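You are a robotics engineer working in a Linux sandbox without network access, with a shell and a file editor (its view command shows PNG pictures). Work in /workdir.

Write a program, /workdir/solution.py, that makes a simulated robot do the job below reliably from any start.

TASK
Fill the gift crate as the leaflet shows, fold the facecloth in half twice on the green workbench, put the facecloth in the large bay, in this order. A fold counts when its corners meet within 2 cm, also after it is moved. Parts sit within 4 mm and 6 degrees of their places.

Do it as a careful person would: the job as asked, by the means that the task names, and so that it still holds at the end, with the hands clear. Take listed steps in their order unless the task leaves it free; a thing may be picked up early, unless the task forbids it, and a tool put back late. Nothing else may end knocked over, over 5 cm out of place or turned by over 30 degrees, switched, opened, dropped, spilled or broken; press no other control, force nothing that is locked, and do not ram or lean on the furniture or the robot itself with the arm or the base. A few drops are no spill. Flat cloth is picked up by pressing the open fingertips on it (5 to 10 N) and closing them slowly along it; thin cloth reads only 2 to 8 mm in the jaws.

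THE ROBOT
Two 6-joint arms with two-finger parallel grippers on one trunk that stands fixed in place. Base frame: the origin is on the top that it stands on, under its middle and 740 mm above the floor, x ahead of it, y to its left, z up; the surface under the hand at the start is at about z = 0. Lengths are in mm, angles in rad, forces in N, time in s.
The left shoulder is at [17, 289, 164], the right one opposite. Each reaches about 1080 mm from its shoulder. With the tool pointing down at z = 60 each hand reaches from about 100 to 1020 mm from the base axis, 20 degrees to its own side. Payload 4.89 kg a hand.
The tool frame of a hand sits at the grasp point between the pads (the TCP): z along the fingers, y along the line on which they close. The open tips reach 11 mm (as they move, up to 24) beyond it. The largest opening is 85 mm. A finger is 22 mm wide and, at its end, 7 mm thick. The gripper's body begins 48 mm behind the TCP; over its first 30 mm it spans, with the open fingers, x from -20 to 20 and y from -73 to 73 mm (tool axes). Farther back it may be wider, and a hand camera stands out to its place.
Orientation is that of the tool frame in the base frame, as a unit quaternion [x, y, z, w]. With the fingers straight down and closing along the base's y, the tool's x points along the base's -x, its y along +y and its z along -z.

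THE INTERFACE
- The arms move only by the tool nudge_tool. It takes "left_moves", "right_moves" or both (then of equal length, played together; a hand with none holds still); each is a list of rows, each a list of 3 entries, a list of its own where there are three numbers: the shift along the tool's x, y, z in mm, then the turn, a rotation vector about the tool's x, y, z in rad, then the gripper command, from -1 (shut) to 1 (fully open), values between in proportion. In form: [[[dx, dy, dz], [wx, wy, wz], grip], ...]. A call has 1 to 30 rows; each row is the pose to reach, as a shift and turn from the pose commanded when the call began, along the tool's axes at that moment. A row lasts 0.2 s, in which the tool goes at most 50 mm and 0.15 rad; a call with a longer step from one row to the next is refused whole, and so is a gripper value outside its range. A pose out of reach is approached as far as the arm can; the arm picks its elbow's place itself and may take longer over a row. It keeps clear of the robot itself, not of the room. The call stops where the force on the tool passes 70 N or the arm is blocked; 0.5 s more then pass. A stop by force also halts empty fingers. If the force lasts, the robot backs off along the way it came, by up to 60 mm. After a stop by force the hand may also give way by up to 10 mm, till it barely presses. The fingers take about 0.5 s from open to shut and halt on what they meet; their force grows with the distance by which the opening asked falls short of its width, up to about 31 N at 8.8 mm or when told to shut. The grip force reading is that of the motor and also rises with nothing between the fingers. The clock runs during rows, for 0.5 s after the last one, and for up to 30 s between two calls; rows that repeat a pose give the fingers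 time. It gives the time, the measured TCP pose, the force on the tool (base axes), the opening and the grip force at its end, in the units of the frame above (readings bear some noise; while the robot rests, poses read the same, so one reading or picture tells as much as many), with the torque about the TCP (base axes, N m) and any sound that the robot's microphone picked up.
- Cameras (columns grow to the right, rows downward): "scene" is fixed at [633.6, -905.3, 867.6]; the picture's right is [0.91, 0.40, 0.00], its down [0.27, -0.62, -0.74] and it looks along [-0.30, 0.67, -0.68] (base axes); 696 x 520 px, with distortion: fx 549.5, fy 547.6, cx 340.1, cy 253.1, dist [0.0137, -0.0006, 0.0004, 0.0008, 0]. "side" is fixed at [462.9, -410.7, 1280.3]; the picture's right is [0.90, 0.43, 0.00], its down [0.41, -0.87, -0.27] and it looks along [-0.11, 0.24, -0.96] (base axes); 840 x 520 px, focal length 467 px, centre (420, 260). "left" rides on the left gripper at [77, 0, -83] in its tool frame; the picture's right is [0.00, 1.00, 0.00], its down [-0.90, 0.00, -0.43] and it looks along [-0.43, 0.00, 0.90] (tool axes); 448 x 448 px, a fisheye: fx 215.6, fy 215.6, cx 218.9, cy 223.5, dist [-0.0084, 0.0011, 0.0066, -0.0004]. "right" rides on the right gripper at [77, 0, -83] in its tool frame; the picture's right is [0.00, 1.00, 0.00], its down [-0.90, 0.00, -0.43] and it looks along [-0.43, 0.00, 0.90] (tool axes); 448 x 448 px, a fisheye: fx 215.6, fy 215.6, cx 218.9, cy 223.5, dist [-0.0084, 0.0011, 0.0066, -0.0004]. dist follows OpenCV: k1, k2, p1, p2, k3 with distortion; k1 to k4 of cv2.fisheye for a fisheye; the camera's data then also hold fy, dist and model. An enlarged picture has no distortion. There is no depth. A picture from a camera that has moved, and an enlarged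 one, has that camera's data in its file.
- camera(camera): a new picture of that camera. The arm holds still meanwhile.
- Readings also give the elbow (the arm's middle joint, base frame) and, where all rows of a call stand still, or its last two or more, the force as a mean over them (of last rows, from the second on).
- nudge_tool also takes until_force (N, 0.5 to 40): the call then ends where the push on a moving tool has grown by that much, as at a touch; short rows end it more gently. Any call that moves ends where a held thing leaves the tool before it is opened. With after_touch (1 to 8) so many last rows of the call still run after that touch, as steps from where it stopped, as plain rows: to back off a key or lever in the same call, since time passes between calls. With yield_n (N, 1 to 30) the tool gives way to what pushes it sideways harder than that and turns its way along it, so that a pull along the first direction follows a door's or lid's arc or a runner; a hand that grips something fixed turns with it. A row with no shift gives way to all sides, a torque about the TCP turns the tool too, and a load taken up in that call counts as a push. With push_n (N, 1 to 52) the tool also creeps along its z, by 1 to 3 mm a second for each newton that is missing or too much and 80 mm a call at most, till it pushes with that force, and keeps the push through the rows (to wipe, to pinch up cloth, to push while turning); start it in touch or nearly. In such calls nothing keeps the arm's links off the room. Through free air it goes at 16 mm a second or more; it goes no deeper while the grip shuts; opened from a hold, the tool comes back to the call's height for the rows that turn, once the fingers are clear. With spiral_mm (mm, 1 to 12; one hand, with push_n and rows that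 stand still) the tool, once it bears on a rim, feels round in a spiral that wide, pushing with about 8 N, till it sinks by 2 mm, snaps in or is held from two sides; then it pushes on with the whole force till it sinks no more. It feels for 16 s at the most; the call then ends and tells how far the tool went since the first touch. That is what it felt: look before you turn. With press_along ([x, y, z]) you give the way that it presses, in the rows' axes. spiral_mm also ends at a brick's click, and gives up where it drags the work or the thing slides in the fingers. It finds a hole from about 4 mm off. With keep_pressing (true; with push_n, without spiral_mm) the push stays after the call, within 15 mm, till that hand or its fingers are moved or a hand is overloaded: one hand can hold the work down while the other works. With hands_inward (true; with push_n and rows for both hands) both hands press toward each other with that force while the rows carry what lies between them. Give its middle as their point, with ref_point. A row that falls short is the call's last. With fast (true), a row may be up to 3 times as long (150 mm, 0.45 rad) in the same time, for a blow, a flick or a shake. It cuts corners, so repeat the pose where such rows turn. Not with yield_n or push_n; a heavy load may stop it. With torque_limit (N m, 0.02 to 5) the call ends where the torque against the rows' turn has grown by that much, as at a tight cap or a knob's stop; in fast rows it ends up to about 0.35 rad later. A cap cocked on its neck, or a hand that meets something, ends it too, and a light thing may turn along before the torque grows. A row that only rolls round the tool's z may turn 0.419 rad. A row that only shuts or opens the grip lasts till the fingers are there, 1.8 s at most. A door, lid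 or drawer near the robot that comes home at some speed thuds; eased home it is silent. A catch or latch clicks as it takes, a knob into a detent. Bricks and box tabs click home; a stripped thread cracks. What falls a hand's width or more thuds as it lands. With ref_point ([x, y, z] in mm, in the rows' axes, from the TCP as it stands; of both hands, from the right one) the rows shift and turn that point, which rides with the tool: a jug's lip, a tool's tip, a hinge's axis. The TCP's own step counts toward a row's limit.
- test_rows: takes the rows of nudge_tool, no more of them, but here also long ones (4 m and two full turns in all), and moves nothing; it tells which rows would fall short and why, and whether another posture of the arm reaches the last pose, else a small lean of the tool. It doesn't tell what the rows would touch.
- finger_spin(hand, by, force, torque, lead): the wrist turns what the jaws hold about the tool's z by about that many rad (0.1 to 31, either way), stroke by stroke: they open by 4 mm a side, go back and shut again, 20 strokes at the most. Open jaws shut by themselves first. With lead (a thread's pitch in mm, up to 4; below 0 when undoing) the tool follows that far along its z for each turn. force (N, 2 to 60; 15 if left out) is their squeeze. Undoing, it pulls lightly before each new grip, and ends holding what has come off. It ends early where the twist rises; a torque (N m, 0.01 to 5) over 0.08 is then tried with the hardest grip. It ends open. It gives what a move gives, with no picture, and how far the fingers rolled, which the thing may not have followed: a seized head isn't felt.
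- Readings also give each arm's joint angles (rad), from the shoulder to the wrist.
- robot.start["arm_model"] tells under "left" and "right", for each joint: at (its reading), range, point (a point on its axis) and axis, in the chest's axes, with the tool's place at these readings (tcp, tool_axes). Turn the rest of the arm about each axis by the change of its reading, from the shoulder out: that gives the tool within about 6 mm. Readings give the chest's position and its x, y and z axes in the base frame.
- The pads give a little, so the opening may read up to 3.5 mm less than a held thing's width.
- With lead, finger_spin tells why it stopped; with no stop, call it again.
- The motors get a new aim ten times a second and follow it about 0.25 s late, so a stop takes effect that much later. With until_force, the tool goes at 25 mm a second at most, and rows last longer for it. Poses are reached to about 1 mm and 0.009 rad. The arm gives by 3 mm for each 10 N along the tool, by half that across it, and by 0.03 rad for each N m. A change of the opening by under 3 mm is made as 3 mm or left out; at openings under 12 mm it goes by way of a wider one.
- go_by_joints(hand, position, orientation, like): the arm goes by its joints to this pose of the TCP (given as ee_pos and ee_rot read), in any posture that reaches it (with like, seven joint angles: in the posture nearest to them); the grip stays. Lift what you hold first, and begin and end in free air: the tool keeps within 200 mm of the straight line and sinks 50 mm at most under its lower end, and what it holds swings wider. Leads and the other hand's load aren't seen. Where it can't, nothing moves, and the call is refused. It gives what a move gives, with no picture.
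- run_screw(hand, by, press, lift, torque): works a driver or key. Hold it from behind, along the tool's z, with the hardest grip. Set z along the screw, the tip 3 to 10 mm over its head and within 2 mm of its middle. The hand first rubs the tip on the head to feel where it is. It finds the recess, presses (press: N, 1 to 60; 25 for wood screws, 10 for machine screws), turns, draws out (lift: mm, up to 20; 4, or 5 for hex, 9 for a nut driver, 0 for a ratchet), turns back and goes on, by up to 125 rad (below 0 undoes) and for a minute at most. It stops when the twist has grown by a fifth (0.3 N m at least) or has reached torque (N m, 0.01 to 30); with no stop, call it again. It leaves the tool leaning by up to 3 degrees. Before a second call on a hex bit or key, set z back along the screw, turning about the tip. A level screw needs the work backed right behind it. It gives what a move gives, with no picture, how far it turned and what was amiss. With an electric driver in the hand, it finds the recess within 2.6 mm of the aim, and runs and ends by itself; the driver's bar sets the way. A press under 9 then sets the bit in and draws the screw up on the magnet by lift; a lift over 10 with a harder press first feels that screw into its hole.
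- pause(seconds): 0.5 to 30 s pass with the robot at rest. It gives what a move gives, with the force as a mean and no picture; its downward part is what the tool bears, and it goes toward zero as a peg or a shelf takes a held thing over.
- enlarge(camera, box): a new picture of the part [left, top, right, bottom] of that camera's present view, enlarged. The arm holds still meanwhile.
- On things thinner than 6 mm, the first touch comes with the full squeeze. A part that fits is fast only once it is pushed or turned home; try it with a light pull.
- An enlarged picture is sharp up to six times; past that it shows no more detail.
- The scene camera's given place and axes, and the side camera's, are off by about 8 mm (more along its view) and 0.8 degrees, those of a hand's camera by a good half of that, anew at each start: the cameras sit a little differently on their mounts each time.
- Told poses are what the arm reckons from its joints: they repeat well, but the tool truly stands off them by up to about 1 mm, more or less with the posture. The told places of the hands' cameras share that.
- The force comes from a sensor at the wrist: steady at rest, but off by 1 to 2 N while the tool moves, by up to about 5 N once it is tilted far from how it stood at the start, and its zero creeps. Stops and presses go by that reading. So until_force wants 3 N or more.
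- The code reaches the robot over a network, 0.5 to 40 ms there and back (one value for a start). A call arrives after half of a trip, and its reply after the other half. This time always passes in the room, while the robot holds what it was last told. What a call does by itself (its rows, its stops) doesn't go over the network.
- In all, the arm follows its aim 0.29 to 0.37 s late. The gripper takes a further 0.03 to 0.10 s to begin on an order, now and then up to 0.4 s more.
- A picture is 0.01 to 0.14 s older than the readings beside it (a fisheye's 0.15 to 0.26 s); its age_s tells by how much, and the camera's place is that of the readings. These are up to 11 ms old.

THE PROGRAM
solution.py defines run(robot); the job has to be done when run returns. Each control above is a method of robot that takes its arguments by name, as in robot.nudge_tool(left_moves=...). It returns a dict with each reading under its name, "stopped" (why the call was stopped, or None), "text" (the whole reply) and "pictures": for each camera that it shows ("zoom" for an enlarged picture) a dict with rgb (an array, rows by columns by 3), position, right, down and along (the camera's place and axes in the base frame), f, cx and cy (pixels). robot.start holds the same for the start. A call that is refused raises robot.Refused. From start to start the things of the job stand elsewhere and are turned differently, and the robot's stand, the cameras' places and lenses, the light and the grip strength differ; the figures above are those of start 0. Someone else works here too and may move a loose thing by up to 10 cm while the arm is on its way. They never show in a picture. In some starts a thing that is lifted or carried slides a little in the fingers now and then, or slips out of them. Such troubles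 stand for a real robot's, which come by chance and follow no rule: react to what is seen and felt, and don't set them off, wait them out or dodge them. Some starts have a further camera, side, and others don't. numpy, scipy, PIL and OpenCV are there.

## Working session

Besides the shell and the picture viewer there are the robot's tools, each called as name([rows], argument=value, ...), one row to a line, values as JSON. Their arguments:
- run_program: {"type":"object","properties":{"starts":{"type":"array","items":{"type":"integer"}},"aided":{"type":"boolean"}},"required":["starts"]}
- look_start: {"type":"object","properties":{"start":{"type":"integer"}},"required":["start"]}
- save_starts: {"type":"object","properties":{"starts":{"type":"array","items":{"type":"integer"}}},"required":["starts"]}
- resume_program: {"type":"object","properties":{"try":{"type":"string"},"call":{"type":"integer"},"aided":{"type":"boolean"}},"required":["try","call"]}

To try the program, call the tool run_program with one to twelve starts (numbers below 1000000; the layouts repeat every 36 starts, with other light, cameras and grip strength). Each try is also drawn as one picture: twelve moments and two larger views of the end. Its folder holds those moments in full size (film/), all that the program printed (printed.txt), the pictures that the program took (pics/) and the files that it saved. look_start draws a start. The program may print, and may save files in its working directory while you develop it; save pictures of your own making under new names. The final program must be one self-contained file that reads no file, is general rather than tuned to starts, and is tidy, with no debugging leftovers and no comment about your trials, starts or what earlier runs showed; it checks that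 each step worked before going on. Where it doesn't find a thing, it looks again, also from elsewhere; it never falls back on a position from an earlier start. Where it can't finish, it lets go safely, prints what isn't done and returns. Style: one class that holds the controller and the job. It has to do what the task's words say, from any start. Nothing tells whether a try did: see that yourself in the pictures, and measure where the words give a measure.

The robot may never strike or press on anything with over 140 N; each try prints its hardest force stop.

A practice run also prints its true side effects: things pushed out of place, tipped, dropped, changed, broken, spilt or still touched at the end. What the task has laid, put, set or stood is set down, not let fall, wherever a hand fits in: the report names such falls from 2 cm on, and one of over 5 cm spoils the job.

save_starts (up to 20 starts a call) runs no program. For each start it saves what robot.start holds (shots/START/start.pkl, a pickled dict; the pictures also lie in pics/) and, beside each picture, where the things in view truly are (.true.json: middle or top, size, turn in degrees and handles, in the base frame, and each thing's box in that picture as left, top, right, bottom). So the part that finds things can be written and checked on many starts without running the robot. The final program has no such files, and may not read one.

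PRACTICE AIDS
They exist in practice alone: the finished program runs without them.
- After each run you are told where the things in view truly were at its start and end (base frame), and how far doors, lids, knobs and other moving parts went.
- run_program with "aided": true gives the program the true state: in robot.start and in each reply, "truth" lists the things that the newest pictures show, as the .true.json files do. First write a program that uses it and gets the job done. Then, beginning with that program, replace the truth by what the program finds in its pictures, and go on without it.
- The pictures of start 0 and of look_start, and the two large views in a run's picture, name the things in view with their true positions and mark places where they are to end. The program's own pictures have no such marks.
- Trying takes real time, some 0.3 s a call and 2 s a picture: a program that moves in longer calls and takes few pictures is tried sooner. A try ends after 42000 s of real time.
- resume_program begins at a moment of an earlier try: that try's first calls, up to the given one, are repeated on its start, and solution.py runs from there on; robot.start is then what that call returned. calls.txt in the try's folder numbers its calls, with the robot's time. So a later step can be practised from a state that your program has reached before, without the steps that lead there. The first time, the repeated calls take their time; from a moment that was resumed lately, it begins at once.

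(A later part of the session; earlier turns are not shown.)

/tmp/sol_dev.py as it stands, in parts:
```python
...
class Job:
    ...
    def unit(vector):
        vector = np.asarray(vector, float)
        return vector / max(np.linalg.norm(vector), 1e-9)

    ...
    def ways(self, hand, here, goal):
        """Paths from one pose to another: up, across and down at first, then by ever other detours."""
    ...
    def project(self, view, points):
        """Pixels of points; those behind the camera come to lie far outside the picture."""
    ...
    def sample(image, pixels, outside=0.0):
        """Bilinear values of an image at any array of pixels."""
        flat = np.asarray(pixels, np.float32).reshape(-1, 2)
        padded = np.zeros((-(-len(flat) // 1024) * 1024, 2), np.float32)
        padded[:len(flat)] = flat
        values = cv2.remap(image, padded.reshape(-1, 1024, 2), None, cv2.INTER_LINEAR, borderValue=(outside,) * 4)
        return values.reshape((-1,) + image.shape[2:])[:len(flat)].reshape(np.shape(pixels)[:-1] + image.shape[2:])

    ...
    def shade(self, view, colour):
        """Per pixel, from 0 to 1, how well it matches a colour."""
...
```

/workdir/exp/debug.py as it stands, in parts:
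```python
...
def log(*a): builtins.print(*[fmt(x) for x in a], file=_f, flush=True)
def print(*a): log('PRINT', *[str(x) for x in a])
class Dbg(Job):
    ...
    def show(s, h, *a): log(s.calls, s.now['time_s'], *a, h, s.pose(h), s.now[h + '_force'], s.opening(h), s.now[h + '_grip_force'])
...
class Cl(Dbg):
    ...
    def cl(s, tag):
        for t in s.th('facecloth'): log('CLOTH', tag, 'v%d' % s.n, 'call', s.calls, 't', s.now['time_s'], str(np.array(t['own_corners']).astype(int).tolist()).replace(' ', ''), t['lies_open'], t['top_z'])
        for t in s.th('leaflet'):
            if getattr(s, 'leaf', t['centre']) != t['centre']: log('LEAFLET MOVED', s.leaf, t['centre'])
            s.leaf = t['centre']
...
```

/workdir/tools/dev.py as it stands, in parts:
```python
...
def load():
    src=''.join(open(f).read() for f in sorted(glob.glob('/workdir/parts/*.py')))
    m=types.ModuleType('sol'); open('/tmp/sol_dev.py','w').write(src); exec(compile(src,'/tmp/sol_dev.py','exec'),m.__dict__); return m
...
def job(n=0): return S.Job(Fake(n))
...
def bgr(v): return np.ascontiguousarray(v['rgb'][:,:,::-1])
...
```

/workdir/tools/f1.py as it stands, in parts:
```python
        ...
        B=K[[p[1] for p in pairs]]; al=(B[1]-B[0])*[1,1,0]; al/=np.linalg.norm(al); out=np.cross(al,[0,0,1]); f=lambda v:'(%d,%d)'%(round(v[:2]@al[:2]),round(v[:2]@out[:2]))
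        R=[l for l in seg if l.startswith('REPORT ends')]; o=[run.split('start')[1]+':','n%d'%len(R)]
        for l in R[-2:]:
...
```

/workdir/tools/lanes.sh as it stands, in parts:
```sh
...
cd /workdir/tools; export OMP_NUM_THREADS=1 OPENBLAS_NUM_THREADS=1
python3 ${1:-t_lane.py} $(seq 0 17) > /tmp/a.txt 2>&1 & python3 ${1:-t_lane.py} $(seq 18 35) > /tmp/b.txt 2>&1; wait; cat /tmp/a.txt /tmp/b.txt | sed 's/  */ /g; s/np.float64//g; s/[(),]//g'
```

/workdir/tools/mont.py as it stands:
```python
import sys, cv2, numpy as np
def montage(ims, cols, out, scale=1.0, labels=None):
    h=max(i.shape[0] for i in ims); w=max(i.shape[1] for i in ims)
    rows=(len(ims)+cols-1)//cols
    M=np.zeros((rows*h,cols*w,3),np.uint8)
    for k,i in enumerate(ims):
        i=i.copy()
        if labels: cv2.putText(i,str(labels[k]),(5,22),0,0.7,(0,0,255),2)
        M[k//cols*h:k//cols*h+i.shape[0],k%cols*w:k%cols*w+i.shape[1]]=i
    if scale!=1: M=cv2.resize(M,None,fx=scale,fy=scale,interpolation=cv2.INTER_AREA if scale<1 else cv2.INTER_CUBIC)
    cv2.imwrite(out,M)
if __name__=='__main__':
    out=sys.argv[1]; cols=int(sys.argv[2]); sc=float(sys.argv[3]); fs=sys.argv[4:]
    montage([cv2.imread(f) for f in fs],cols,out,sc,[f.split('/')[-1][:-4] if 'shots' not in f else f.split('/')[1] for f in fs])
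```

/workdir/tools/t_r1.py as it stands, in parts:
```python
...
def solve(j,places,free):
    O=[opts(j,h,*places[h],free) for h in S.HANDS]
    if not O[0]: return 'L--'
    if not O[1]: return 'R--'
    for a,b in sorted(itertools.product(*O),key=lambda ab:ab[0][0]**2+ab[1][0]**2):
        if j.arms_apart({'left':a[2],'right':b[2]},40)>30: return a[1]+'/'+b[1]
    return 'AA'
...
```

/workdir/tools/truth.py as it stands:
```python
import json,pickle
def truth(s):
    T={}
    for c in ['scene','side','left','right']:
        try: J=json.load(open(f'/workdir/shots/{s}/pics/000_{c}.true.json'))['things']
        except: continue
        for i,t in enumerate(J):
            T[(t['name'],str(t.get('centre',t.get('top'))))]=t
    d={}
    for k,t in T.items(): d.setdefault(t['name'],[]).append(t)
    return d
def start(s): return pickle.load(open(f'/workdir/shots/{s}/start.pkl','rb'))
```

```bash
cd /workdir; sed -i "s/o=\[run.split('start')\[1\]+':','n%d'%len(R)\]/o=[run.split('start')[1]+':','n%d'%len(R),'idx T%d%d'%(pairs[0][0],pairs[1][0])]/" tools/f1.py; python3 tools/f1.py 052 | sed 's/meas.*| hand/hand/; s/lead.*open/open/'; python3 tools/f1.py 04[89] | sed 's/meas.*| hand/hand/; s/lead.*open/open/' 2>&1 | tail -5; python3 tools/f1.py 05[01] | sed 's/meas.*| hand/hand/; s/lead.*open/open/' 2>&1 | tail; python3 tools/sum.py 052
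```

```text
0: n3 idx T10 hand (16,-50) (-31,-43) gap 6.5/4.4 lean 0.1/0.0 open (-9,-65)z24 (-16,-56)z15 | T (-14,1)z8 (-18,13)z15
3: n3 idx T10 hand (12,-53) (-27,-56) gap 6.8/4.4 lean 0.0/0.0 open (-15,-68)z17 (-14,-71)z15 | T (-17,-50)z25 (-13,-51)z14
9: n3 idx T10 hand (12,-48) (-33,-45) gap 2.4/5.6 lean 0.0/0.0 open (-4,-34)z19 (-17,-37)z46 | T (-5,-31)z10 (-14,-7)z18
11: n3 idx T10 hand (13,-51) (-31,-53) gap 4.4/6.0 lean 0.0/0.0 open (-6,-40)z40 (-44,-51)z59 | T (-11,-18)z14 (-15,4)z14
12: n3 idx T10 hand (11,-44) (-30,-48) gap 6.0/5.6 lean 0.0/0.0 open (-5,-31)z40 (-25,-62)z28 | T (-10,-11)z13 (-9,1)z18
17: n3 idx T10 hand (12,-41) (-28,-67) gap 5.9/6.2 lean 0.0/0.0 open (-8,-71)z14 (-8,-65)z15 | T (-9,-62)z21 (-10,-72)z19
19: n3 idx T10 hand (11,-51) (-35,-48) gap 5.2/6.3 lean 0.0/0.0 open (-6,-42)z45 (-39,-48)z62 | T (-13,-10)z13 (-17,7)z10
22: n3 idx T10 hand (12,-43) (-35,-41) gap 4.5/4.5 lean 0.0/0.0 open (-12,-34)z39 (-34,-55)z17 | T (-16,-13)z15 (-24,18)z12
26: n3 idx T10 hand (14,-52) (-32,-50) gap 4.6/4.6 lean 0.0/0.0 open (-1,-41)z42 (-21,-63)z19 | T (-8,-15)z14 (-10,2)z14
29: n3 idx T10 hand (11,-44) (-34,-48) gap 4.2/6.1 lean 0.0/0.0 open (-7,-30)z38 (-34,-52)z50 | T (-12,-15)z8 (-21,7)z14
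33: n3 idx T10 hand (14,-50) (-34,-50) gap 6.4/3.9 lean 0.0/0.0 open (0,-47)z43 (-31,-64)z18 | T (-11,-8)z9 (-22,10)z13
17: n2 idx T10 hand (15,-27) (-31,-19) gap 6.2/3.5 lean 0.0/0.0 open (-6,-44)z23 (-16,-33)z15 | T (-12,25)z7 (-17,34)z8
17: n2 idx T23 hand (27,-26) (-26,-18) gap 3.9/5.5 lean 0.6/0.5 open (-6,-13)z10 (-12,-9)z12 | T (-6,-13)z10 (-13,4)z8
17: n2 idx T10 hand (13,-50) (-24,-46) gap 5.9/3.5 lean 0.0/0.0 lead (-4,-55)z16 (-12,-61)z14 | T (-12,-48)z23 (-11,-59)z15
0:  0.28 0.75 
   T-B (13,17) (1,14) [290 141 296 140] | packet (-13,2) (-16,12) (-2,-7) MAX 23 [141 150 137 144] | bay (-14,-3) (-12,3) (1,-5) MAX 17 [146 149 138 143] t288.8
3:  0.28 0.73 
   T-B (-50,12) (-50,16) [124 297 138 286] | packet (-17,-5) (-11,-3) (0,46) MAX 53 [150 134 129 139] | bay (-3,-6) (-6,-1) (-4,52) MAX 59 [141 133 135 129] t293.3
8:  0.29 0.76 0.81 !PRINT the hands cannot take the facecloth where it lies !PRINT the hands cannot take the facecloth where it lies !PRINT the hands cannot take the facecloth where it lies !PRINT the hands cannot take the facecloth where it lies !RuntimeError: no strip t188.4
9: reach1:33,flap1:45 0.31 0.85 
   T-B (-6,14) (-31,7) [290 143 293 155] | packet (-5,-31) (6,-32) (3,-27) MAX 32 [141 145 158 148] | bay (3,-35) (6,-30) (2,-29) MAX 36 [140 141 149 135] t287.3
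11:  0.28 0.74 
   T-B (3,14) (-17,11) [293 135 301 147] | packet (-11,-18) (-16,-20) (0,-23) MAX 26 [140 152 147 149] !LEAFLET MOVED [188.0, -118.0, 133.0] [193.0, -120.0, 133.0] | bay (-7,-18) (-4,-22) (3,-22) MAX 23 [141 147 143 143] t330.0
12: reach1:33,flap1:45 0.28 0.51 0.65 0.78 
   T-B (0,9) (-11,10) [298 143 300 136] | packet (-9,-11) (-16,-6) (4,-7) MAX 21 [140 154 144 144] | bay (1,-11) (-9,-10) (6,-5) MAX 16 [141 146 142 137] t394.2
17:  0.3 0.81 
   T-B (-73,1) (-62,1) [286 130 296 143] | packet (-9,-2) (-11,-1) (-8,110) MAX 113 [126 143 139 147] | bay (-9,-7) (-3,-8) (-26,103) MAX 114 [126 138 137 148] t334.5
19:  0.29 0.74 
   T-B (7,16) (-9,13) [304 130 296 136] | packet (-14,-10) (-17,6) (-9,-11) MAX 19 [145 148 143 143] !RuntimeError: the left arm was stopped: it cannot get there t264.2
22: reach1:33,flap1:45 0.27 0.76 
   T-B (17,24) (-13,16) [308 130 301 136] | packet (-16,-12) (-2,0) (-7,-20) MAX 22 [141 144 145 145] | bay (-16,-6) (-2,-5) (-6,-19) MAX 20 [143 141 141 143] t322.5
26:  0.29 0.76 
   T-B (2,9) (-14,8) [292 142 299 145] | packet (-6,-15) (-8,-11) (18,-9) MAX 27 [137 160 142 152] | bay (1,-11) (-2,-16) (16,-10) MAX 19 [139 151 140 143] t332.6
29: reach1:33,flap1:45 0.28 0.65 0.69 0.58 0.79 
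   T-B (7,20) (-14,12) [303 136 302 136] | packet (-12,-14) (-2,-7) (-1,-19) MAX 19 [141 146 147 148] | bay (1,-20) (0,-13) (0,-21) MAX 21 [143 137 141 136] t463.1
33:  0.28 0.69 
   T-B (10,21) (-8,10) [305 136 299 136] | packet (-10,-9) (0,1) (-3,-7) MAX 14 [148 143 147 144] | bay (-9,-6) (-7,-6) (-10,-10) MAX 14 [145 139 142 141] t315.0
```

```bash
cd /workdir; cat tools/vv.py | head -40; for s in 0 9 11 12 19 22 26 29 33; do echo $s $(grep -A1 'REPORT hem' runs/052_start$s/log.txt | grep -o 'report v[0-9]*') $(grep SIDE runs/052_start$s/log.txt | awk '{print $3}' | tr '\n' ' '); done; cat parts/25_fit.py | head -90
```

```text
from dev import *
# vv.py run ncols scale ids...   draws the views with the things known at that time
run='/workdir/runs/'+sys.argv[1]; s=int(run.split('start')[1].split('_')[0]); j=job(s%36 if s>=40 else s); ims=[]
for i in sys.argv[4:]:
    v=pickle.load(open(run+'/v%03d.pkl'%int(i),'rb')); j.mount=v['mount']
    th=[t for n,t in v['things'].items()]
    h=v['held'][v['camera']]
    if h: th.append(dict(h,place=v['tool'][0]+v['tool'][1]@h['place'],axes=v['tool'][1]@h['axes']))
    im=draw(j,v,th) if not i.startswith('0') else bgr(v)
    cv2.putText(im,i+' '+v['camera']+' '+v['tag'].split('/')[-1],(3,16),0,.55,(0,0,255),2); ims.append(im)
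montage(ims,int(sys.argv[2]),'/workdir/view/a.png',float(sys.argv[3])); print(ims[0].shape)
0 report v25 27 28 29
9 report v24 26 27 28
11 report v32 34 35 36 37
12 report v28 30 31 32 33
19 report v24 26 27
22 report v32 34 35 36 37
26 report v31 33 34 35 36
29 report v36 38 39 40
33 report v30 32 33 34

    # ------------------------------------------------------------------ colours

    def balance(self, view):
        """Take a camera's colour cast from the green of the bench."""
        logs = np.log(cv2.GaussianBlur(view["rgb"].astype(np.float32), (0, 0), 0.8) + 8.0)
        red, blue = logs[..., 0] - logs[..., 1], logs[..., 2] - logs[..., 1]
        green = (abs(red + 0.27) < 0.18) & (abs(blue + 0.16) < 0.28) & (logs[..., 1] > 4.55)
        if green.mean() > 0.02:
            self.gain[view["camera"]] = np.exp([-0.23 - np.median(red[green]), 0.0, -0.14 - np.median(blue[green])])

    @staticmethod
    def ramp(values, low, high):
        return np.clip((values - low) / (high - low), 0.0, 1.0)

    def shade(self, view, colour):
        """Per pixel, from 0 to 1, how well it matches a colour."""
        if "hsv" not in view:
            view["smooth"] = cv2.GaussianBlur(view["rgb"].astype(np.float32), (0, 0), 0.7)
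            balanced = view["smooth"] * (self.gain[view["camera"]] / 255.0).astype(np.float32)
            view["hsv"] = cv2.split(cv2.cvtColor(balanced, cv2.COLOR_RGB2HSV))
        if colour not in view:
            hue, saturation, value = view["hsv"]
            middle, spread, least = COLOURS[colour]
            if colour in ("wood", "brown"):
                hue = hue - 4.0 * self.ramp(saturation, 0.6, 1.0)
            if colour == "brown":
                hue = hue - np.clip(hue - middle, 0.0, 8.0 * self.ramp(value, 0.36, 0.2))
            match = self.ramp(abs(self.wrap(hue, middle, 360.0) - middle), spread + 2.0, spread - 2.0)
            match = match * self.ramp(saturation, least - 0.05, least + 0.05) * self.ramp(value, 0.05, 0.13)
            if colour == "white":
                match = self.ramp(saturation, 0.27, 0.19) * self.ramp(value, 0.3, 0.45)
            elif colour == "orange":
                match = match * self.ramp(saturation + value, 1.3, 1.42)
            elif colour == "brown":
                match = match * self.ramp(saturation + value, 1.48, 1.36)
            view[colour] = match.astype(np.float32)
        return view[colour]

    # ------------------------------------------------------------------ fitting shapes to pictures

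    @staticmethod
    def box(half, middle=(0.0, 0.0, 0.0)):
        return np.array(list(itertools.product((-1.0, 1.0), repeat=3))) * half + middle

    @staticmethod
    def rings(profile):
        angles = np.linspace(0.0, 2 * np.pi, 36, endpoint=False)
        return np.concatenate([np.c_[radius * np.cos(angles), radius * np.sin(angles), np.full(36, z)]
                               for z, radius in profile])

    def shape(self, kind):
        """A thing as convex solids in its own frame, each with its colour."""
        if kind == "crate":
            return [(self.box(CRATE_HALF, (0.0, 0.0, CRATE_HALF[2])), "wood")]
        if kind == "leaflet":
            return [(np.array([[x, y, z] for x, z in LEAFLET_FACE for y in (-LEAFLET_HALF, LEAFLET_HALF)]), "white")]
        if kind in DIVIDERS:
            return [(self.box(DIVIDERS[kind]), "brown")]
        radius, shoulder, neck, cap_radius, height = BOTTLES[kind]
        neck_radius = min(cap_radius, radius - 4.0) - 1.0
        body = [(0.0, radius - 1.5), (1.5, radius), (shoulder, radius),
                ((shoulder + neck) / 2, 0.6 * radius + 0.4 * neck_radius), (neck, neck_radius)]
        cap = [(neck, cap_radius), (height - 0.8, cap_radius), (height, cap_radius - 0.8)]
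        return [(self.rings(body) - UP * height / 2, kind), (self.rings(cap) - UP * height / 2, "white")]

    def thing(self, kind, place, axes):
        return {"kind": kind, "place": np.array(place, float), "axes": np.array(axes, float), "support": 0.0}

    @staticmethod
    def placed(thing, points):
        return thing["place"] + np.asarray(points, float) @ thing["axes"].T

    def corners(self, thing):
        return self.placed(thing, np.concatenate([points for points, _ in self.shape(thing["kind"])]))

    def visible(self, view, points):
        """Which points lie inside the picture and are not hidden by the gripper."""
        pixels = self.project(view, points)
        seen = np.all((pixels > 3.0) & (pixels < np.array(view["rgb"].shape[1::-1]) - 4.0), axis=-1)
        place, axes = view["tool"]
        origin, ways = (self.eye(view)[0] - place) @ axes, (points - self.eye(view)[0]) @ axes + 1e-9
        for middle, half in self.hand_boxes(view["gap"]):
            cuts = (np.array([np.subtract(middle, half) - 3.0, np.add(middle, half) + 3.0]) - origin) / ways[..., None, :]
            enter, leave = cuts.min(axis=-2).max(axis=-1), cuts.max(axis=-2).min(axis=-1)
            seen &= (enter > leave) | (enter > 1.0) | (leave < 0.0)
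        return seen

    def silhouette(self, view, thing, points):
        """Points along the outline of a solid, in its own frame, with the outward normals in the picture."""
```

```bash
cd /workdir; cat > tools/cv.py <<'EOF'
from dev import *
# cv.py ncols scale run:id,id ...  views with the true cloth corners marked
ims=[]
for a in sys.argv[3:]:
    r,ids=a.split(':'); run='/workdir/runs/'+r; s=int(r.split('start')[1].split('_')[0]); j=job(s%36 if s>=40 else s)
    for i in ids.split(','):
        v=pickle.load(open(run+'/v%03d.pkl'%int(i),'rb')); j.mount=v['mount']; im=bgr(v).copy()
        T=v['truth']['things'] if isinstance(v['truth'],dict) else v['truth']
        for t in T:
            if 'facecloth' in t['name']:
                for k,p in enumerate(j.project(v,np.array(t['own_corners'],float))): cv2.circle(im,tuple(p.astype(int).tolist()),3,(255,0,0),-1); cv2.putText(im,str(k),tuple((p+5).astype(int).tolist()),0,.5,(255,0,0),1)
        cv2.putText(im,'%d v%s'%(s,i),(3,16),0,.55,(0,0,255),2); ims.append(im)
montage(ims,int(sys.argv[1]),'/workdir/view/a.png',float(sys.argv[2])); print(ims[0].shape)
EOF
cd tools; rm -f ../view/a.png; python3 cv.py 4 0.8 052_start0:23,24,25 052_start11:30,31,32 052_start22:30,31,32 052_start33:28,29,30
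```

```text
(448, 448, 3)
```

View /workdir/view/a.png

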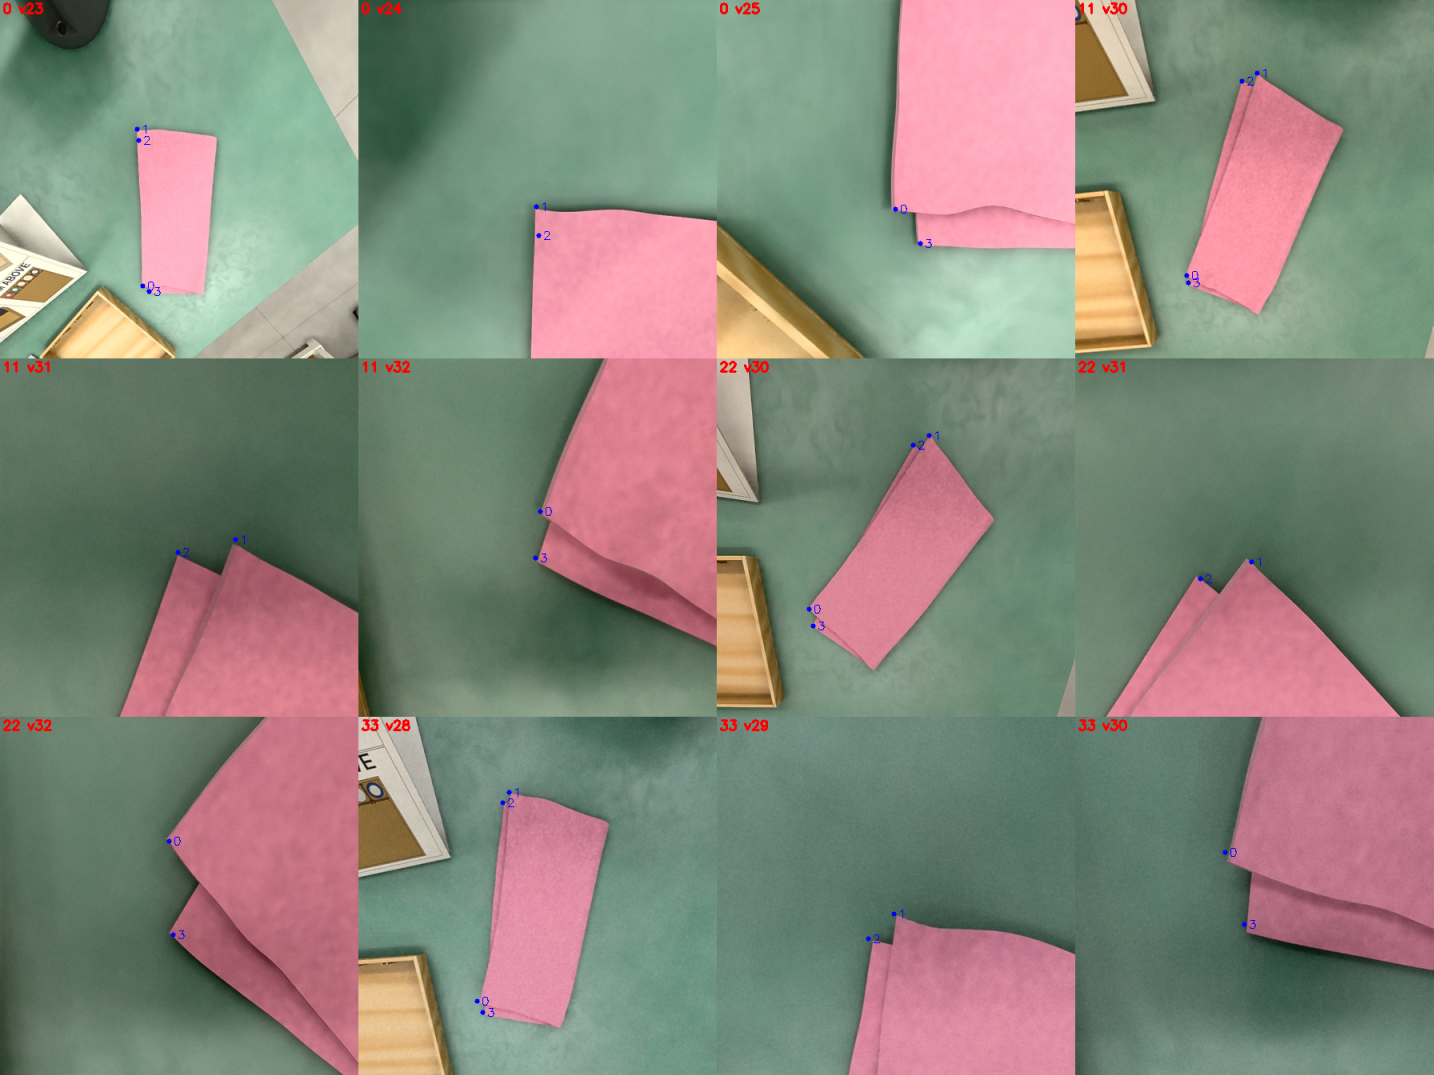

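```bash
cd /workdir
cat tools/dev.py | head -40
cat > tools/t_top.py <<'EOF'
from dev import *
import re
from scipy import ndimage
def top_corner(self, view, corner, ways, level, show=None):
    span = np.arange(-40.0, 90.0, 0.5)
    points = corner + UP * level + span[:, None, None] * ways[0] + span[None, :, None] * ways[1]
    self.shade(view, "pink")
    light = np.log(self.sample(view["smooth"][..., 0].copy(), self.project(view, points), np.nan) + 8.0)
    drops = [np.nan_to_num(ndimage.gaussian_filter(image, (1.5, 2.0), order=(1, 0))) * 10 for image in (light, light.T)]
    found = np.zeros(2)
    for first, last in ((34.0, 60.0), (8.0, 34.0), (4.0, 24.0)):
        lines = []
        for number, drop in enumerate(drops):
            run = np.arange(first, last, 1.0)
            slopes = np.linspace(-0.3, 0.3, 21)
            offsets = np.arange(-35.0, 45.0, 0.5)
            rows = (offsets[:, None, None] + slopes[None, :, None] * (run - run.mean()) - span[0]) * 2
            values = self.sample(drop.astype(np.float32), np.stack(np.broadcast_arrays((found[1 - number] + run - span[0]) * 2, rows), axis=-1))
            strength = np.percentile(values, 35, axis=2)
            best = strength.max(axis=1)
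            peaks = np.flatnonzero((best == ndimage.maximum_filter1d(best, 9)) & (best > THR))
            if show is not None and first == 4.0: show.append([(offsets[p], round(float(best[p]), 2)) for p in np.flatnonzero((best == ndimage.maximum_filter1d(best, 9)) & (best > 0.02))])
            if not len(peaks): return None, drops
            slope = slopes[strength[peaks[-1]].argmax()]
            lines.append((offsets[peaks[-1]] - slope * (found[1 - number] + run.mean()), slope))
        (a, s), (b, t) = lines
        found = np.linalg.solve([[1.0, -s], [-t, 1.0]], [a, b]) if first < 30 else np.array([a + s * 47, b + t * 47])
    return corner + found @ ways, drops
THR = 0.06; ims = []
UP = np.array([0, 0, 1.0])
for s in (0, 3, 9, 11, 12, 17, 19, 22, 26, 29, 33):
    run = '/workdir/runs/052_start%d' % s; L = open(run + '/log.txt').read(); j = job(s)
    n = int(re.search(r'REPORT hem.*\nCLOTH report v(\d+)', L).group(1))
    for i in (n - 1, n):
        v = pickle.load(open(run + '/v%03d.pkl' % i, 'rb')); j.mount = v['mount']; j.gain = v['gain']
        T = v['truth']['things'] if isinstance(v['truth'], dict) else v['truth']; K = np.array([t for t in T if 'facecloth' in t['name']][0]['own_corners'], float)
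        B, Tt, O = (K[2], K[1], K[3]) if i < n else (K[3], K[0], K[2])
        al = j.unit((O - B) * [1, 1, 0]); ac = np.cross(UP, al) * (1 if i < n else -1); ways = np.array([al, ac]); show = []
        c, drops = top_corner(j, v, B * [1, 1, 0], ways, 14.0, show)
        print(s, i, 'true', ((Tt - B) @ ways.T).round(), 'err', None if c is None else ((c - Tt) @ ways.T).round(1), show)
        im = np.clip(np.maximum(drops[0], drops[1].T) * 1200, 0, 255).astype(np.uint8); im = cv2.cvtColor(im, cv2.COLOR_GRAY2BGR)
        if c is not None: cv2.circle(im, tuple((((c - B) @ ways.T + 40) * 2)[::-1].astype(int).tolist()), 3, (0, 0, 255), -1)
        ims.append(im)
montage(ims, 6, '/workdir/view/a.png', 0.9)
EOF
cd tools; rm -f ../view/a.png; python3 t_top.py | sed 's/np.float64//g'
```

```text
import sys,pickle,glob,types,numpy as np,cv2
sys.path.insert(0,'/workdir/tools')
from truth import *
from mont import montage
np.set_printoptions(precision=2,suppress=True,linewidth=170)
def load():
    src=''.join(open(f).read() for f in sorted(glob.glob('/workdir/parts/*.py')))
    m=types.ModuleType('sol'); open('/tmp/sol_dev.py','w').write(src); exec(compile(src,'/tmp/sol_dev.py','exec'),m.__dict__); return m
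S=load()
class Fake:
    def __init__(s,n): s.start=start(n)
def job(n=0): return S.Job(Fake(n))
def views(run): return [pickle.load(open(f,'rb')) for f in sorted(glob.glob(run+'/v*.pkl'))]
def bgr(v): return np.ascontiguousarray(v['rgb'][:,:,::-1])
def tr(v,name):
    T=v['truth']['things'] if isinstance(v['truth'],dict) else v['truth']
    return [t for t in T if t['name']==name]
def tthing(j,t):
    n=t['name']; a=np.radians(t['yaw']); c=np.array(t['centre'],float); Rz=lambda a:j.turn([0,0,a])
    if 'crate' in n: return j.thing('crate',c*[1,1,0],Rz(a-np.pi/2))
    if 'leaflet' in n: return j.thing('leaflet',c*[1,1,0],Rz(a-np.pi/2))
    if 'divider' in n: return j.thing(n.split()[0],c,Rz(a)@j.turn([np.radians(t['tilt']) if t['tilt']>30 else 0,0,0]))
    return j.thing(n.split()[0],c,np.eye(3))
def draw(j,v,things,im=None,k=1):
    im=cv2.resize(bgr(v),None,fx=k,fy=k,interpolation=cv2.INTER_CUBIC) if im is None else im
    for t in things:
        for P,c in j.shape(t['kind']):
            own,n=j.silhouette(v,t,P)
            for p in j.project(v,j.placed(t,own)): cv2.circle(im,tuple(((p+.5)*k*16-8).astype(int).tolist()),12,(0,0,255) if t['support']>0.5 else (255,0,255),-1,cv2.LINE_AA,4)
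    return im
def calibrated(s,run):
    j=job(s); V=views(run); T=pickle.load(open(run+'/truth.pkl','rb')); out={}
    for h in ('left','right'):
        j.balance(j.as_view(start(s)['pictures'][h],h))
        W=[v for v in V if v['camera']==h and v['tag']=='crate']
        if W: out[h]=j.fit(tthing(j,[t for t in T if 'crate' in t['name']][0]),W,14,S.SLACK_LEVEL,h)
    return j,V,T,out
0 24 true [-14.  -1.] err [ 1.7 -0.4] [[((-28.5), 0.04), ((-12.5), 2.99), ((-0.5), 0.02), ((10.0), 0.02), ((18.0), 0.02)], [((-33.0), 0.03), ((-2.5), 2.24), ((2.0), 0.03), ((7.5), 0.03), ((27.5), 0.03), ((40.5), 0.03)]]
0 25 true [ 18. -13.] err [-1.8 -3.5] [[((-33.0), 0.04), ((16.0), 0.44)], [((-16.0), 2.61)]]
3 24 true [-17.  50.] err [  5.6 -21. ] [[((-13.0), 1.92), ((-0.5), 0.04), ((4.5), 0.04), ((10.0), 0.04)], [((29.0), 1.52), ((37.5), 0.03), ((41.0), 0.03)]]
3 25 true [13. 51.] err [  1.3 -35.9] [[((-4.5), 3.2), ((13.5), 1.53), ((25.0), 0.03), ((37.0), 0.02)], [((1.5), 2.03), ((17.5), 0.08), ((22.5), 0.04)]]
9 23 true [-5. 31.] err [1.8 3.7] [[((-2.5), 2.96), ((12.5), 0.02), ((15.0), 0.02), ((21.0), 0.04), ((28.0), 0.04)], [((-35.0), 0.03), ((-32.0), 0.03), ((-17.5), 0.02), ((2.5), 2.02), ((9.0), 0.02), ((34.0), 0.56), ((38.0), 0.04), ((44.0), 0.02)]]
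9 24 true [14.  7.] err [-6.1 16.1] [[((-0.5), 1.83), ((9.0), 0.62), ((14.5), 0.03)], [((-32.0), 0.02), ((2.5), 2.34), ((9.0), 0.4), ((19.0), 0.07), ((22.5), 0.05), ((25.0), 0.05), ((31.0), 0.03)]]
11 31 true [-11.  18.] err [25.3  1.1] [[((-34.5), 0.02), ((-8.5), 2.93), ((0.5), 0.04), ((8.5), 0.07), ((14.5), 0.09), ((22.5), 0.06), ((31.0), 0.05), ((44.5), 0.04)], [((-30.0), 0.05), ((-21.5), 0.05), ((0.0), 2.31), ((8.5), 0.02), ((18.5), 0.44), ((29.5), 0.05), ((32.5), 0.05), ((43.0), 0.05)]]
11 32 true [15. -4.] err [-9. 43.] [[((-16.5), 0.03), ((-9.5), 0.04), ((-1.5), 2.55), ((12.0), 0.59), ((23.5), 0.04), ((33.0), 0.03)], [((-3.0), 2.12), ((6.0), 0.05), ((13.0), 0.03), ((39.5), 0.08), ((44.0), 0.02)]]
12 27 true [-10.  11.] err [2.9 1.5] [[((-7.5), 2.65), ((15.0), 0.04), ((23.5), 0.03), ((34.5), 0.03)], [((-15.0), 0.02), ((0.5), 1.89), ((12.5), 0.26), ((17.0), 0.05), ((21.0), 0.05), ((24.5), 0.04), ((29.0), 0.04), ((42.0), 0.04)]]
12 28 true [ 9. -1.] err [-4.  10.8] [[((-3.0), 2.29), ((5.0), 0.77), ((9.0), 0.03)], [((-34.0), 0.02), ((-1.0), 2.67), ((9.0), 0.07), ((14.0), 0.08), ((22.0), 0.03), ((40.5), 0.04)]]
17 31 true [-9. 62.] err [ 21.9 -30.3] [[((-10.5), 2.44), ((0.5), 0.03), ((8.5), 0.08), ((11.0), 0.07), ((14.0), 0.09), ((23.0), 0.03), ((29.5), 0.03)], [((-31.5), 0.04), ((-28.0), 0.04), ((-23.0), 0.04), ((-20.0), 0.04), ((-1.5), 2.01), ((8.0), 0.04), ((14.5), 0.03), ((33.5), 0.43)]]
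17 32 true [10. 72.] err [ 13.8 -71.7] [[((-2.0), 2.57), ((11.5), 0.69)], [((-35.0), 0.11), ((-31.0), 0.13), ((-18.0), 0.04), ((0.0), 2.03), ((8.5), 0.03), ((44.5), 0.02)]]
19 23 true [-13.  10.] err None []
19 24 true [17. -7.] err [-5.  47.9] [[((-24.0), 0.03), ((-17.0), 0.03), ((-3.0), 3.24), ((11.5), 0.72), ((23.0), 0.04), ((33.0), 0.04)], [((-8.5), 2.95), ((31.0), 0.06), ((41.5), 0.07)]]
22 31 true [-16.  13.] err [0.4 0.2] [[((-15.0), 2.65), ((-5.0), 0.04), ((-1.0), 0.03), ((2.5), 0.04), ((8.0), 0.04), ((15.0), 0.04), ((24.0), 0.03)], [((-0.5), 0.03), ((9.5), 0.75), ((15.5), 0.08), ((19.5), 0.06), ((22.5), 0.05), ((28.0), 0.03), ((32.0), 0.03), ((37.5), 0.03), ((40.0), 0.03)]]
22 32 true [ 24. -18.] err [-0.6 -1.1] [[((0.5), 0.03), ((8.0), 0.04), ((20.5), 2.1), ((32.0), 0.02)], [((-17.5), 2.23), ((-9.5), 0.02), ((-1.0), 0.03), ((8.5), 0.02), ((25.0), 0.03)]]
26 30 true [-8. 15.] err [0.8 1.8] [[((-7.0), 2.19), ((6.5), 0.03), ((10.0), 0.03), ((16.0), 0.04), ((23.5), 0.02)], [((0.5), 2.03), ((17.0), 0.35), ((21.5), 0.04), ((26.5), 0.03), ((38.0), 0.02), ((44.5), 0.03)]]
26 31 true [10. -2.] err [-0.4 -0.4] [[((-34.5), 0.02), ((-12.0), 0.04), ((-2.5), 2.98), ((8.5), 0.74)], [((-2.0), 2.08), ((8.5), 0.04)]]
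29 35 true [-12.  15.] err None []
29 36 true [21. -7.] err [-1.4  0.5] [[((-1.5), 3.07), ((16.5), 0.85), ((21.0), 0.02), ((28.0), 0.03)], [((-31.5), 0.12), ((-8.5), 2.0), ((-3.5), 0.06), ((0.5), 0.04), ((16.5), 0.03), ((33.5), 0.03)]]
33 29 true [-11.   8.] err None []
33 30 true [ 22. -10.] err [-3.9  0.7] [[((-2.5), 2.27), ((8.0), 0.04), ((16.5), 0.72), ((29.0), 0.02)], [((-7.5), 2.12), ((-1.5), 0.04), ((3.5), 0.02), ((10.5), 0.03), ((34.0), 0.03)]]
```

View /workdir/view/a.png

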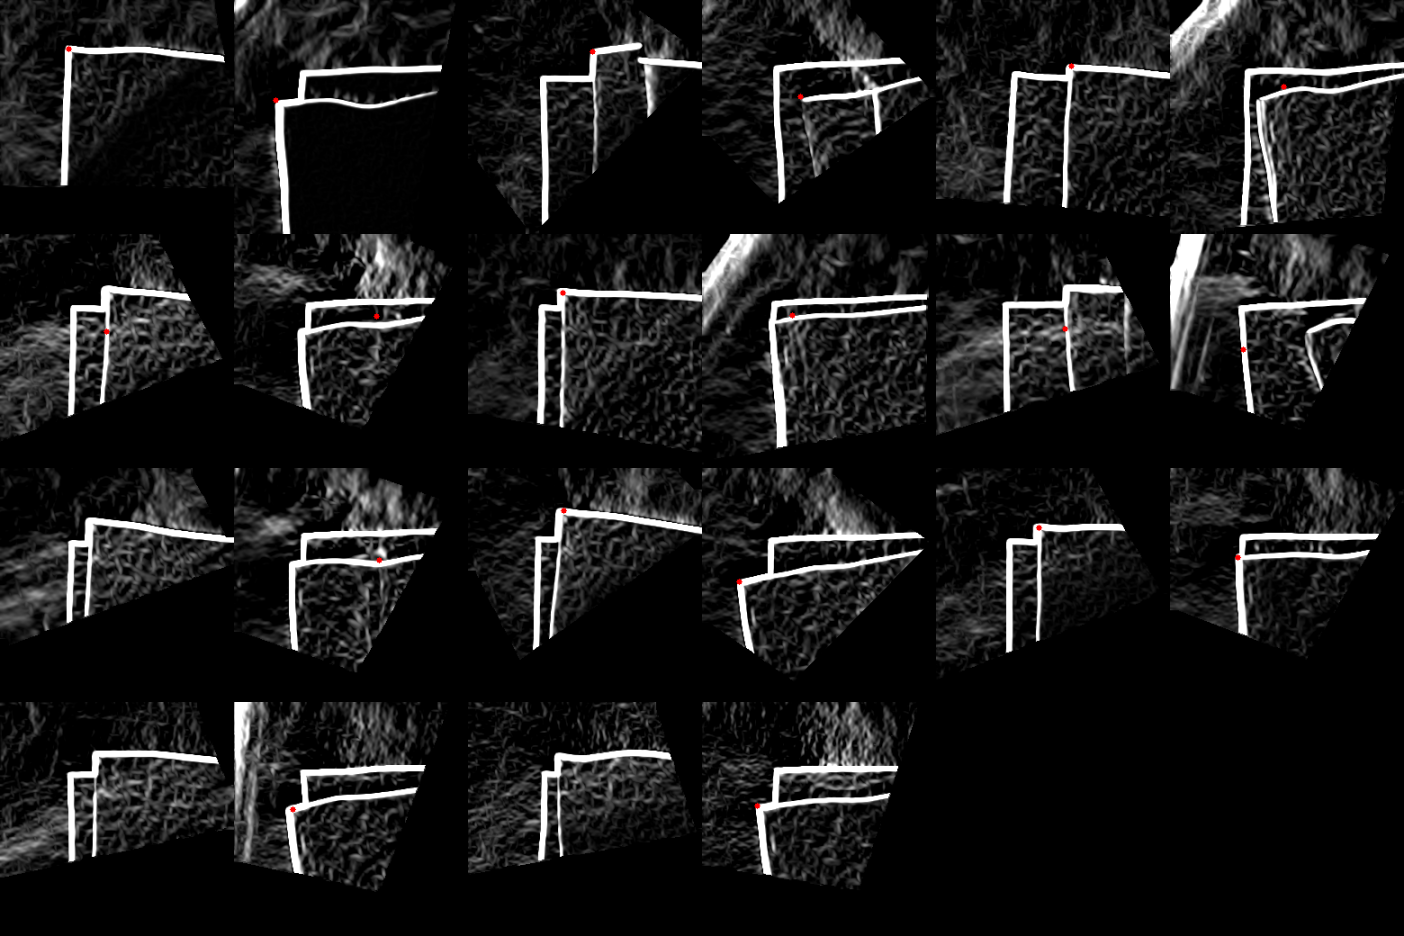

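```bash
cd /workdir/tools; sed -i 's/^THR = 0.06/THR = 0.17/; s/((34.0, 60.0), (8.0, 34.0), (4.0, 24.0))/((26.0, 50.0), (8.0, 34.0), (4.0, 24.0))/; s/\* 47/* 38/g' t_top.py; python3 t_top.py | sed 's/np.float64//g; s/\[\[.*//'; cd ..; for s in 0 9 11 12 19 22 26 29 33; do echo $s $(grep SIDE runs/052_start$s/log.txt | cut -d' ' -f3- | tr -d ' ' | tr '\n' ' '); done
```

```text
0 24 true [-14.  -1.] err [ 1.7 -0.4] 
0 25 true [ 18. -13.] err [-1.8 -3.6] 
3 24 true [-17.  50.] err [  5.5 -21.6] 
3 25 true [13. 51.] err [-15.4 -51.1] 
9 23 true [-5. 31.] err [1.8 3.7] 
9 24 true [14.  7.] err [-0.2  1. ] 
11 31 true [-11.  18.] err [1.5 1.3] 
11 32 true [15. -4.] err [ 0.1 -0.6] 
12 27 true [-10.  11.] err [2.9 1.5] 
12 28 true [ 9. -1.] err [-0.6 -1.1] 
17 31 true [-9. 62.] err [ -1.4 -30.3] 
17 32 true [10. 72.] err [-11.3 -42.7] 
19 23 true [-13.  10.] err [2.2 0. ] 
19 24 true [17. -7.] err [-5.  -1.3] 
22 31 true [-16.  13.] err [ 0.4 -4.2] 
22 32 true [ 24. -18.] err [-0.7 -1. ] 
26 30 true [-8. 15.] err [0.8 1.8] 
26 31 true [10. -2.] err [-0.5 -0.4] 
29 35 true [-12.  15.] err [  0.8 -16.3] 
29 36 true [21. -7.] err [-0.5 -2.1] 
33 29 true [-11.   8.] err [2.8 1.7] 
33 30 true [ 22. -10.] err [-3.9  0.6] 
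0 27[-109.54,-106.43,148.9] 28[-46.84,-142.83,110.3] 29[-20.74,-0.53,200.1]
9 26[-81.87,-123.64,149.3] 27[-11.57,-149.04,108.9] 28[-19.17,-0.74,200.1]
11 34[-126.0,-80.37,149.6] 35[43.0,-145.27,109.9] 36[-128.8,-7.97,130.6] 37[-18.3,-7.47,199.7]
12 30[-85.9,-123.43,109.9] 31[-121.3,-84.53,110.1] 32[4.9,-151.43,149.9] 33[-19.6,-2.33,200.1]
19 26[-74.21,-132.4,108.5] 27[-112.01,-97.0,151.6]
22 34[-89.6,-122.95,110.0] 35[-121.6,-85.65,111.0] 36[2.0,-152.55,110.1] 37[-20.7,-2.55,199.6]
26 33[-75.44,-127.64,150.8] 34[-127.24,-80.34,111.1] 35[-131.54,-9.04,169.6] 36[-17.94,-7.04,200.1]
29 38[65.25,-135.75,110.8] 39[-129.15,12.75,130.4] 40[-16.05,-10.15,199.6]
33 32[68.2,-134.96,108.6] 33[-131.2,10.64,170.1] 34[-15.9,-11.56,199.9]
```

```bash
cd /workdir/tools; rm -f ../view/a.png; python3 cv.py 6 0.62 052_start0:27,29 052_start9:26,28 052_start11:34,37 052_start12:30,33 052_start22:34,37 052_start26:33,36 052_start29:38,40 052_start33:32,34 052_start19:26,27
```

```text
(448, 448, 3)
```

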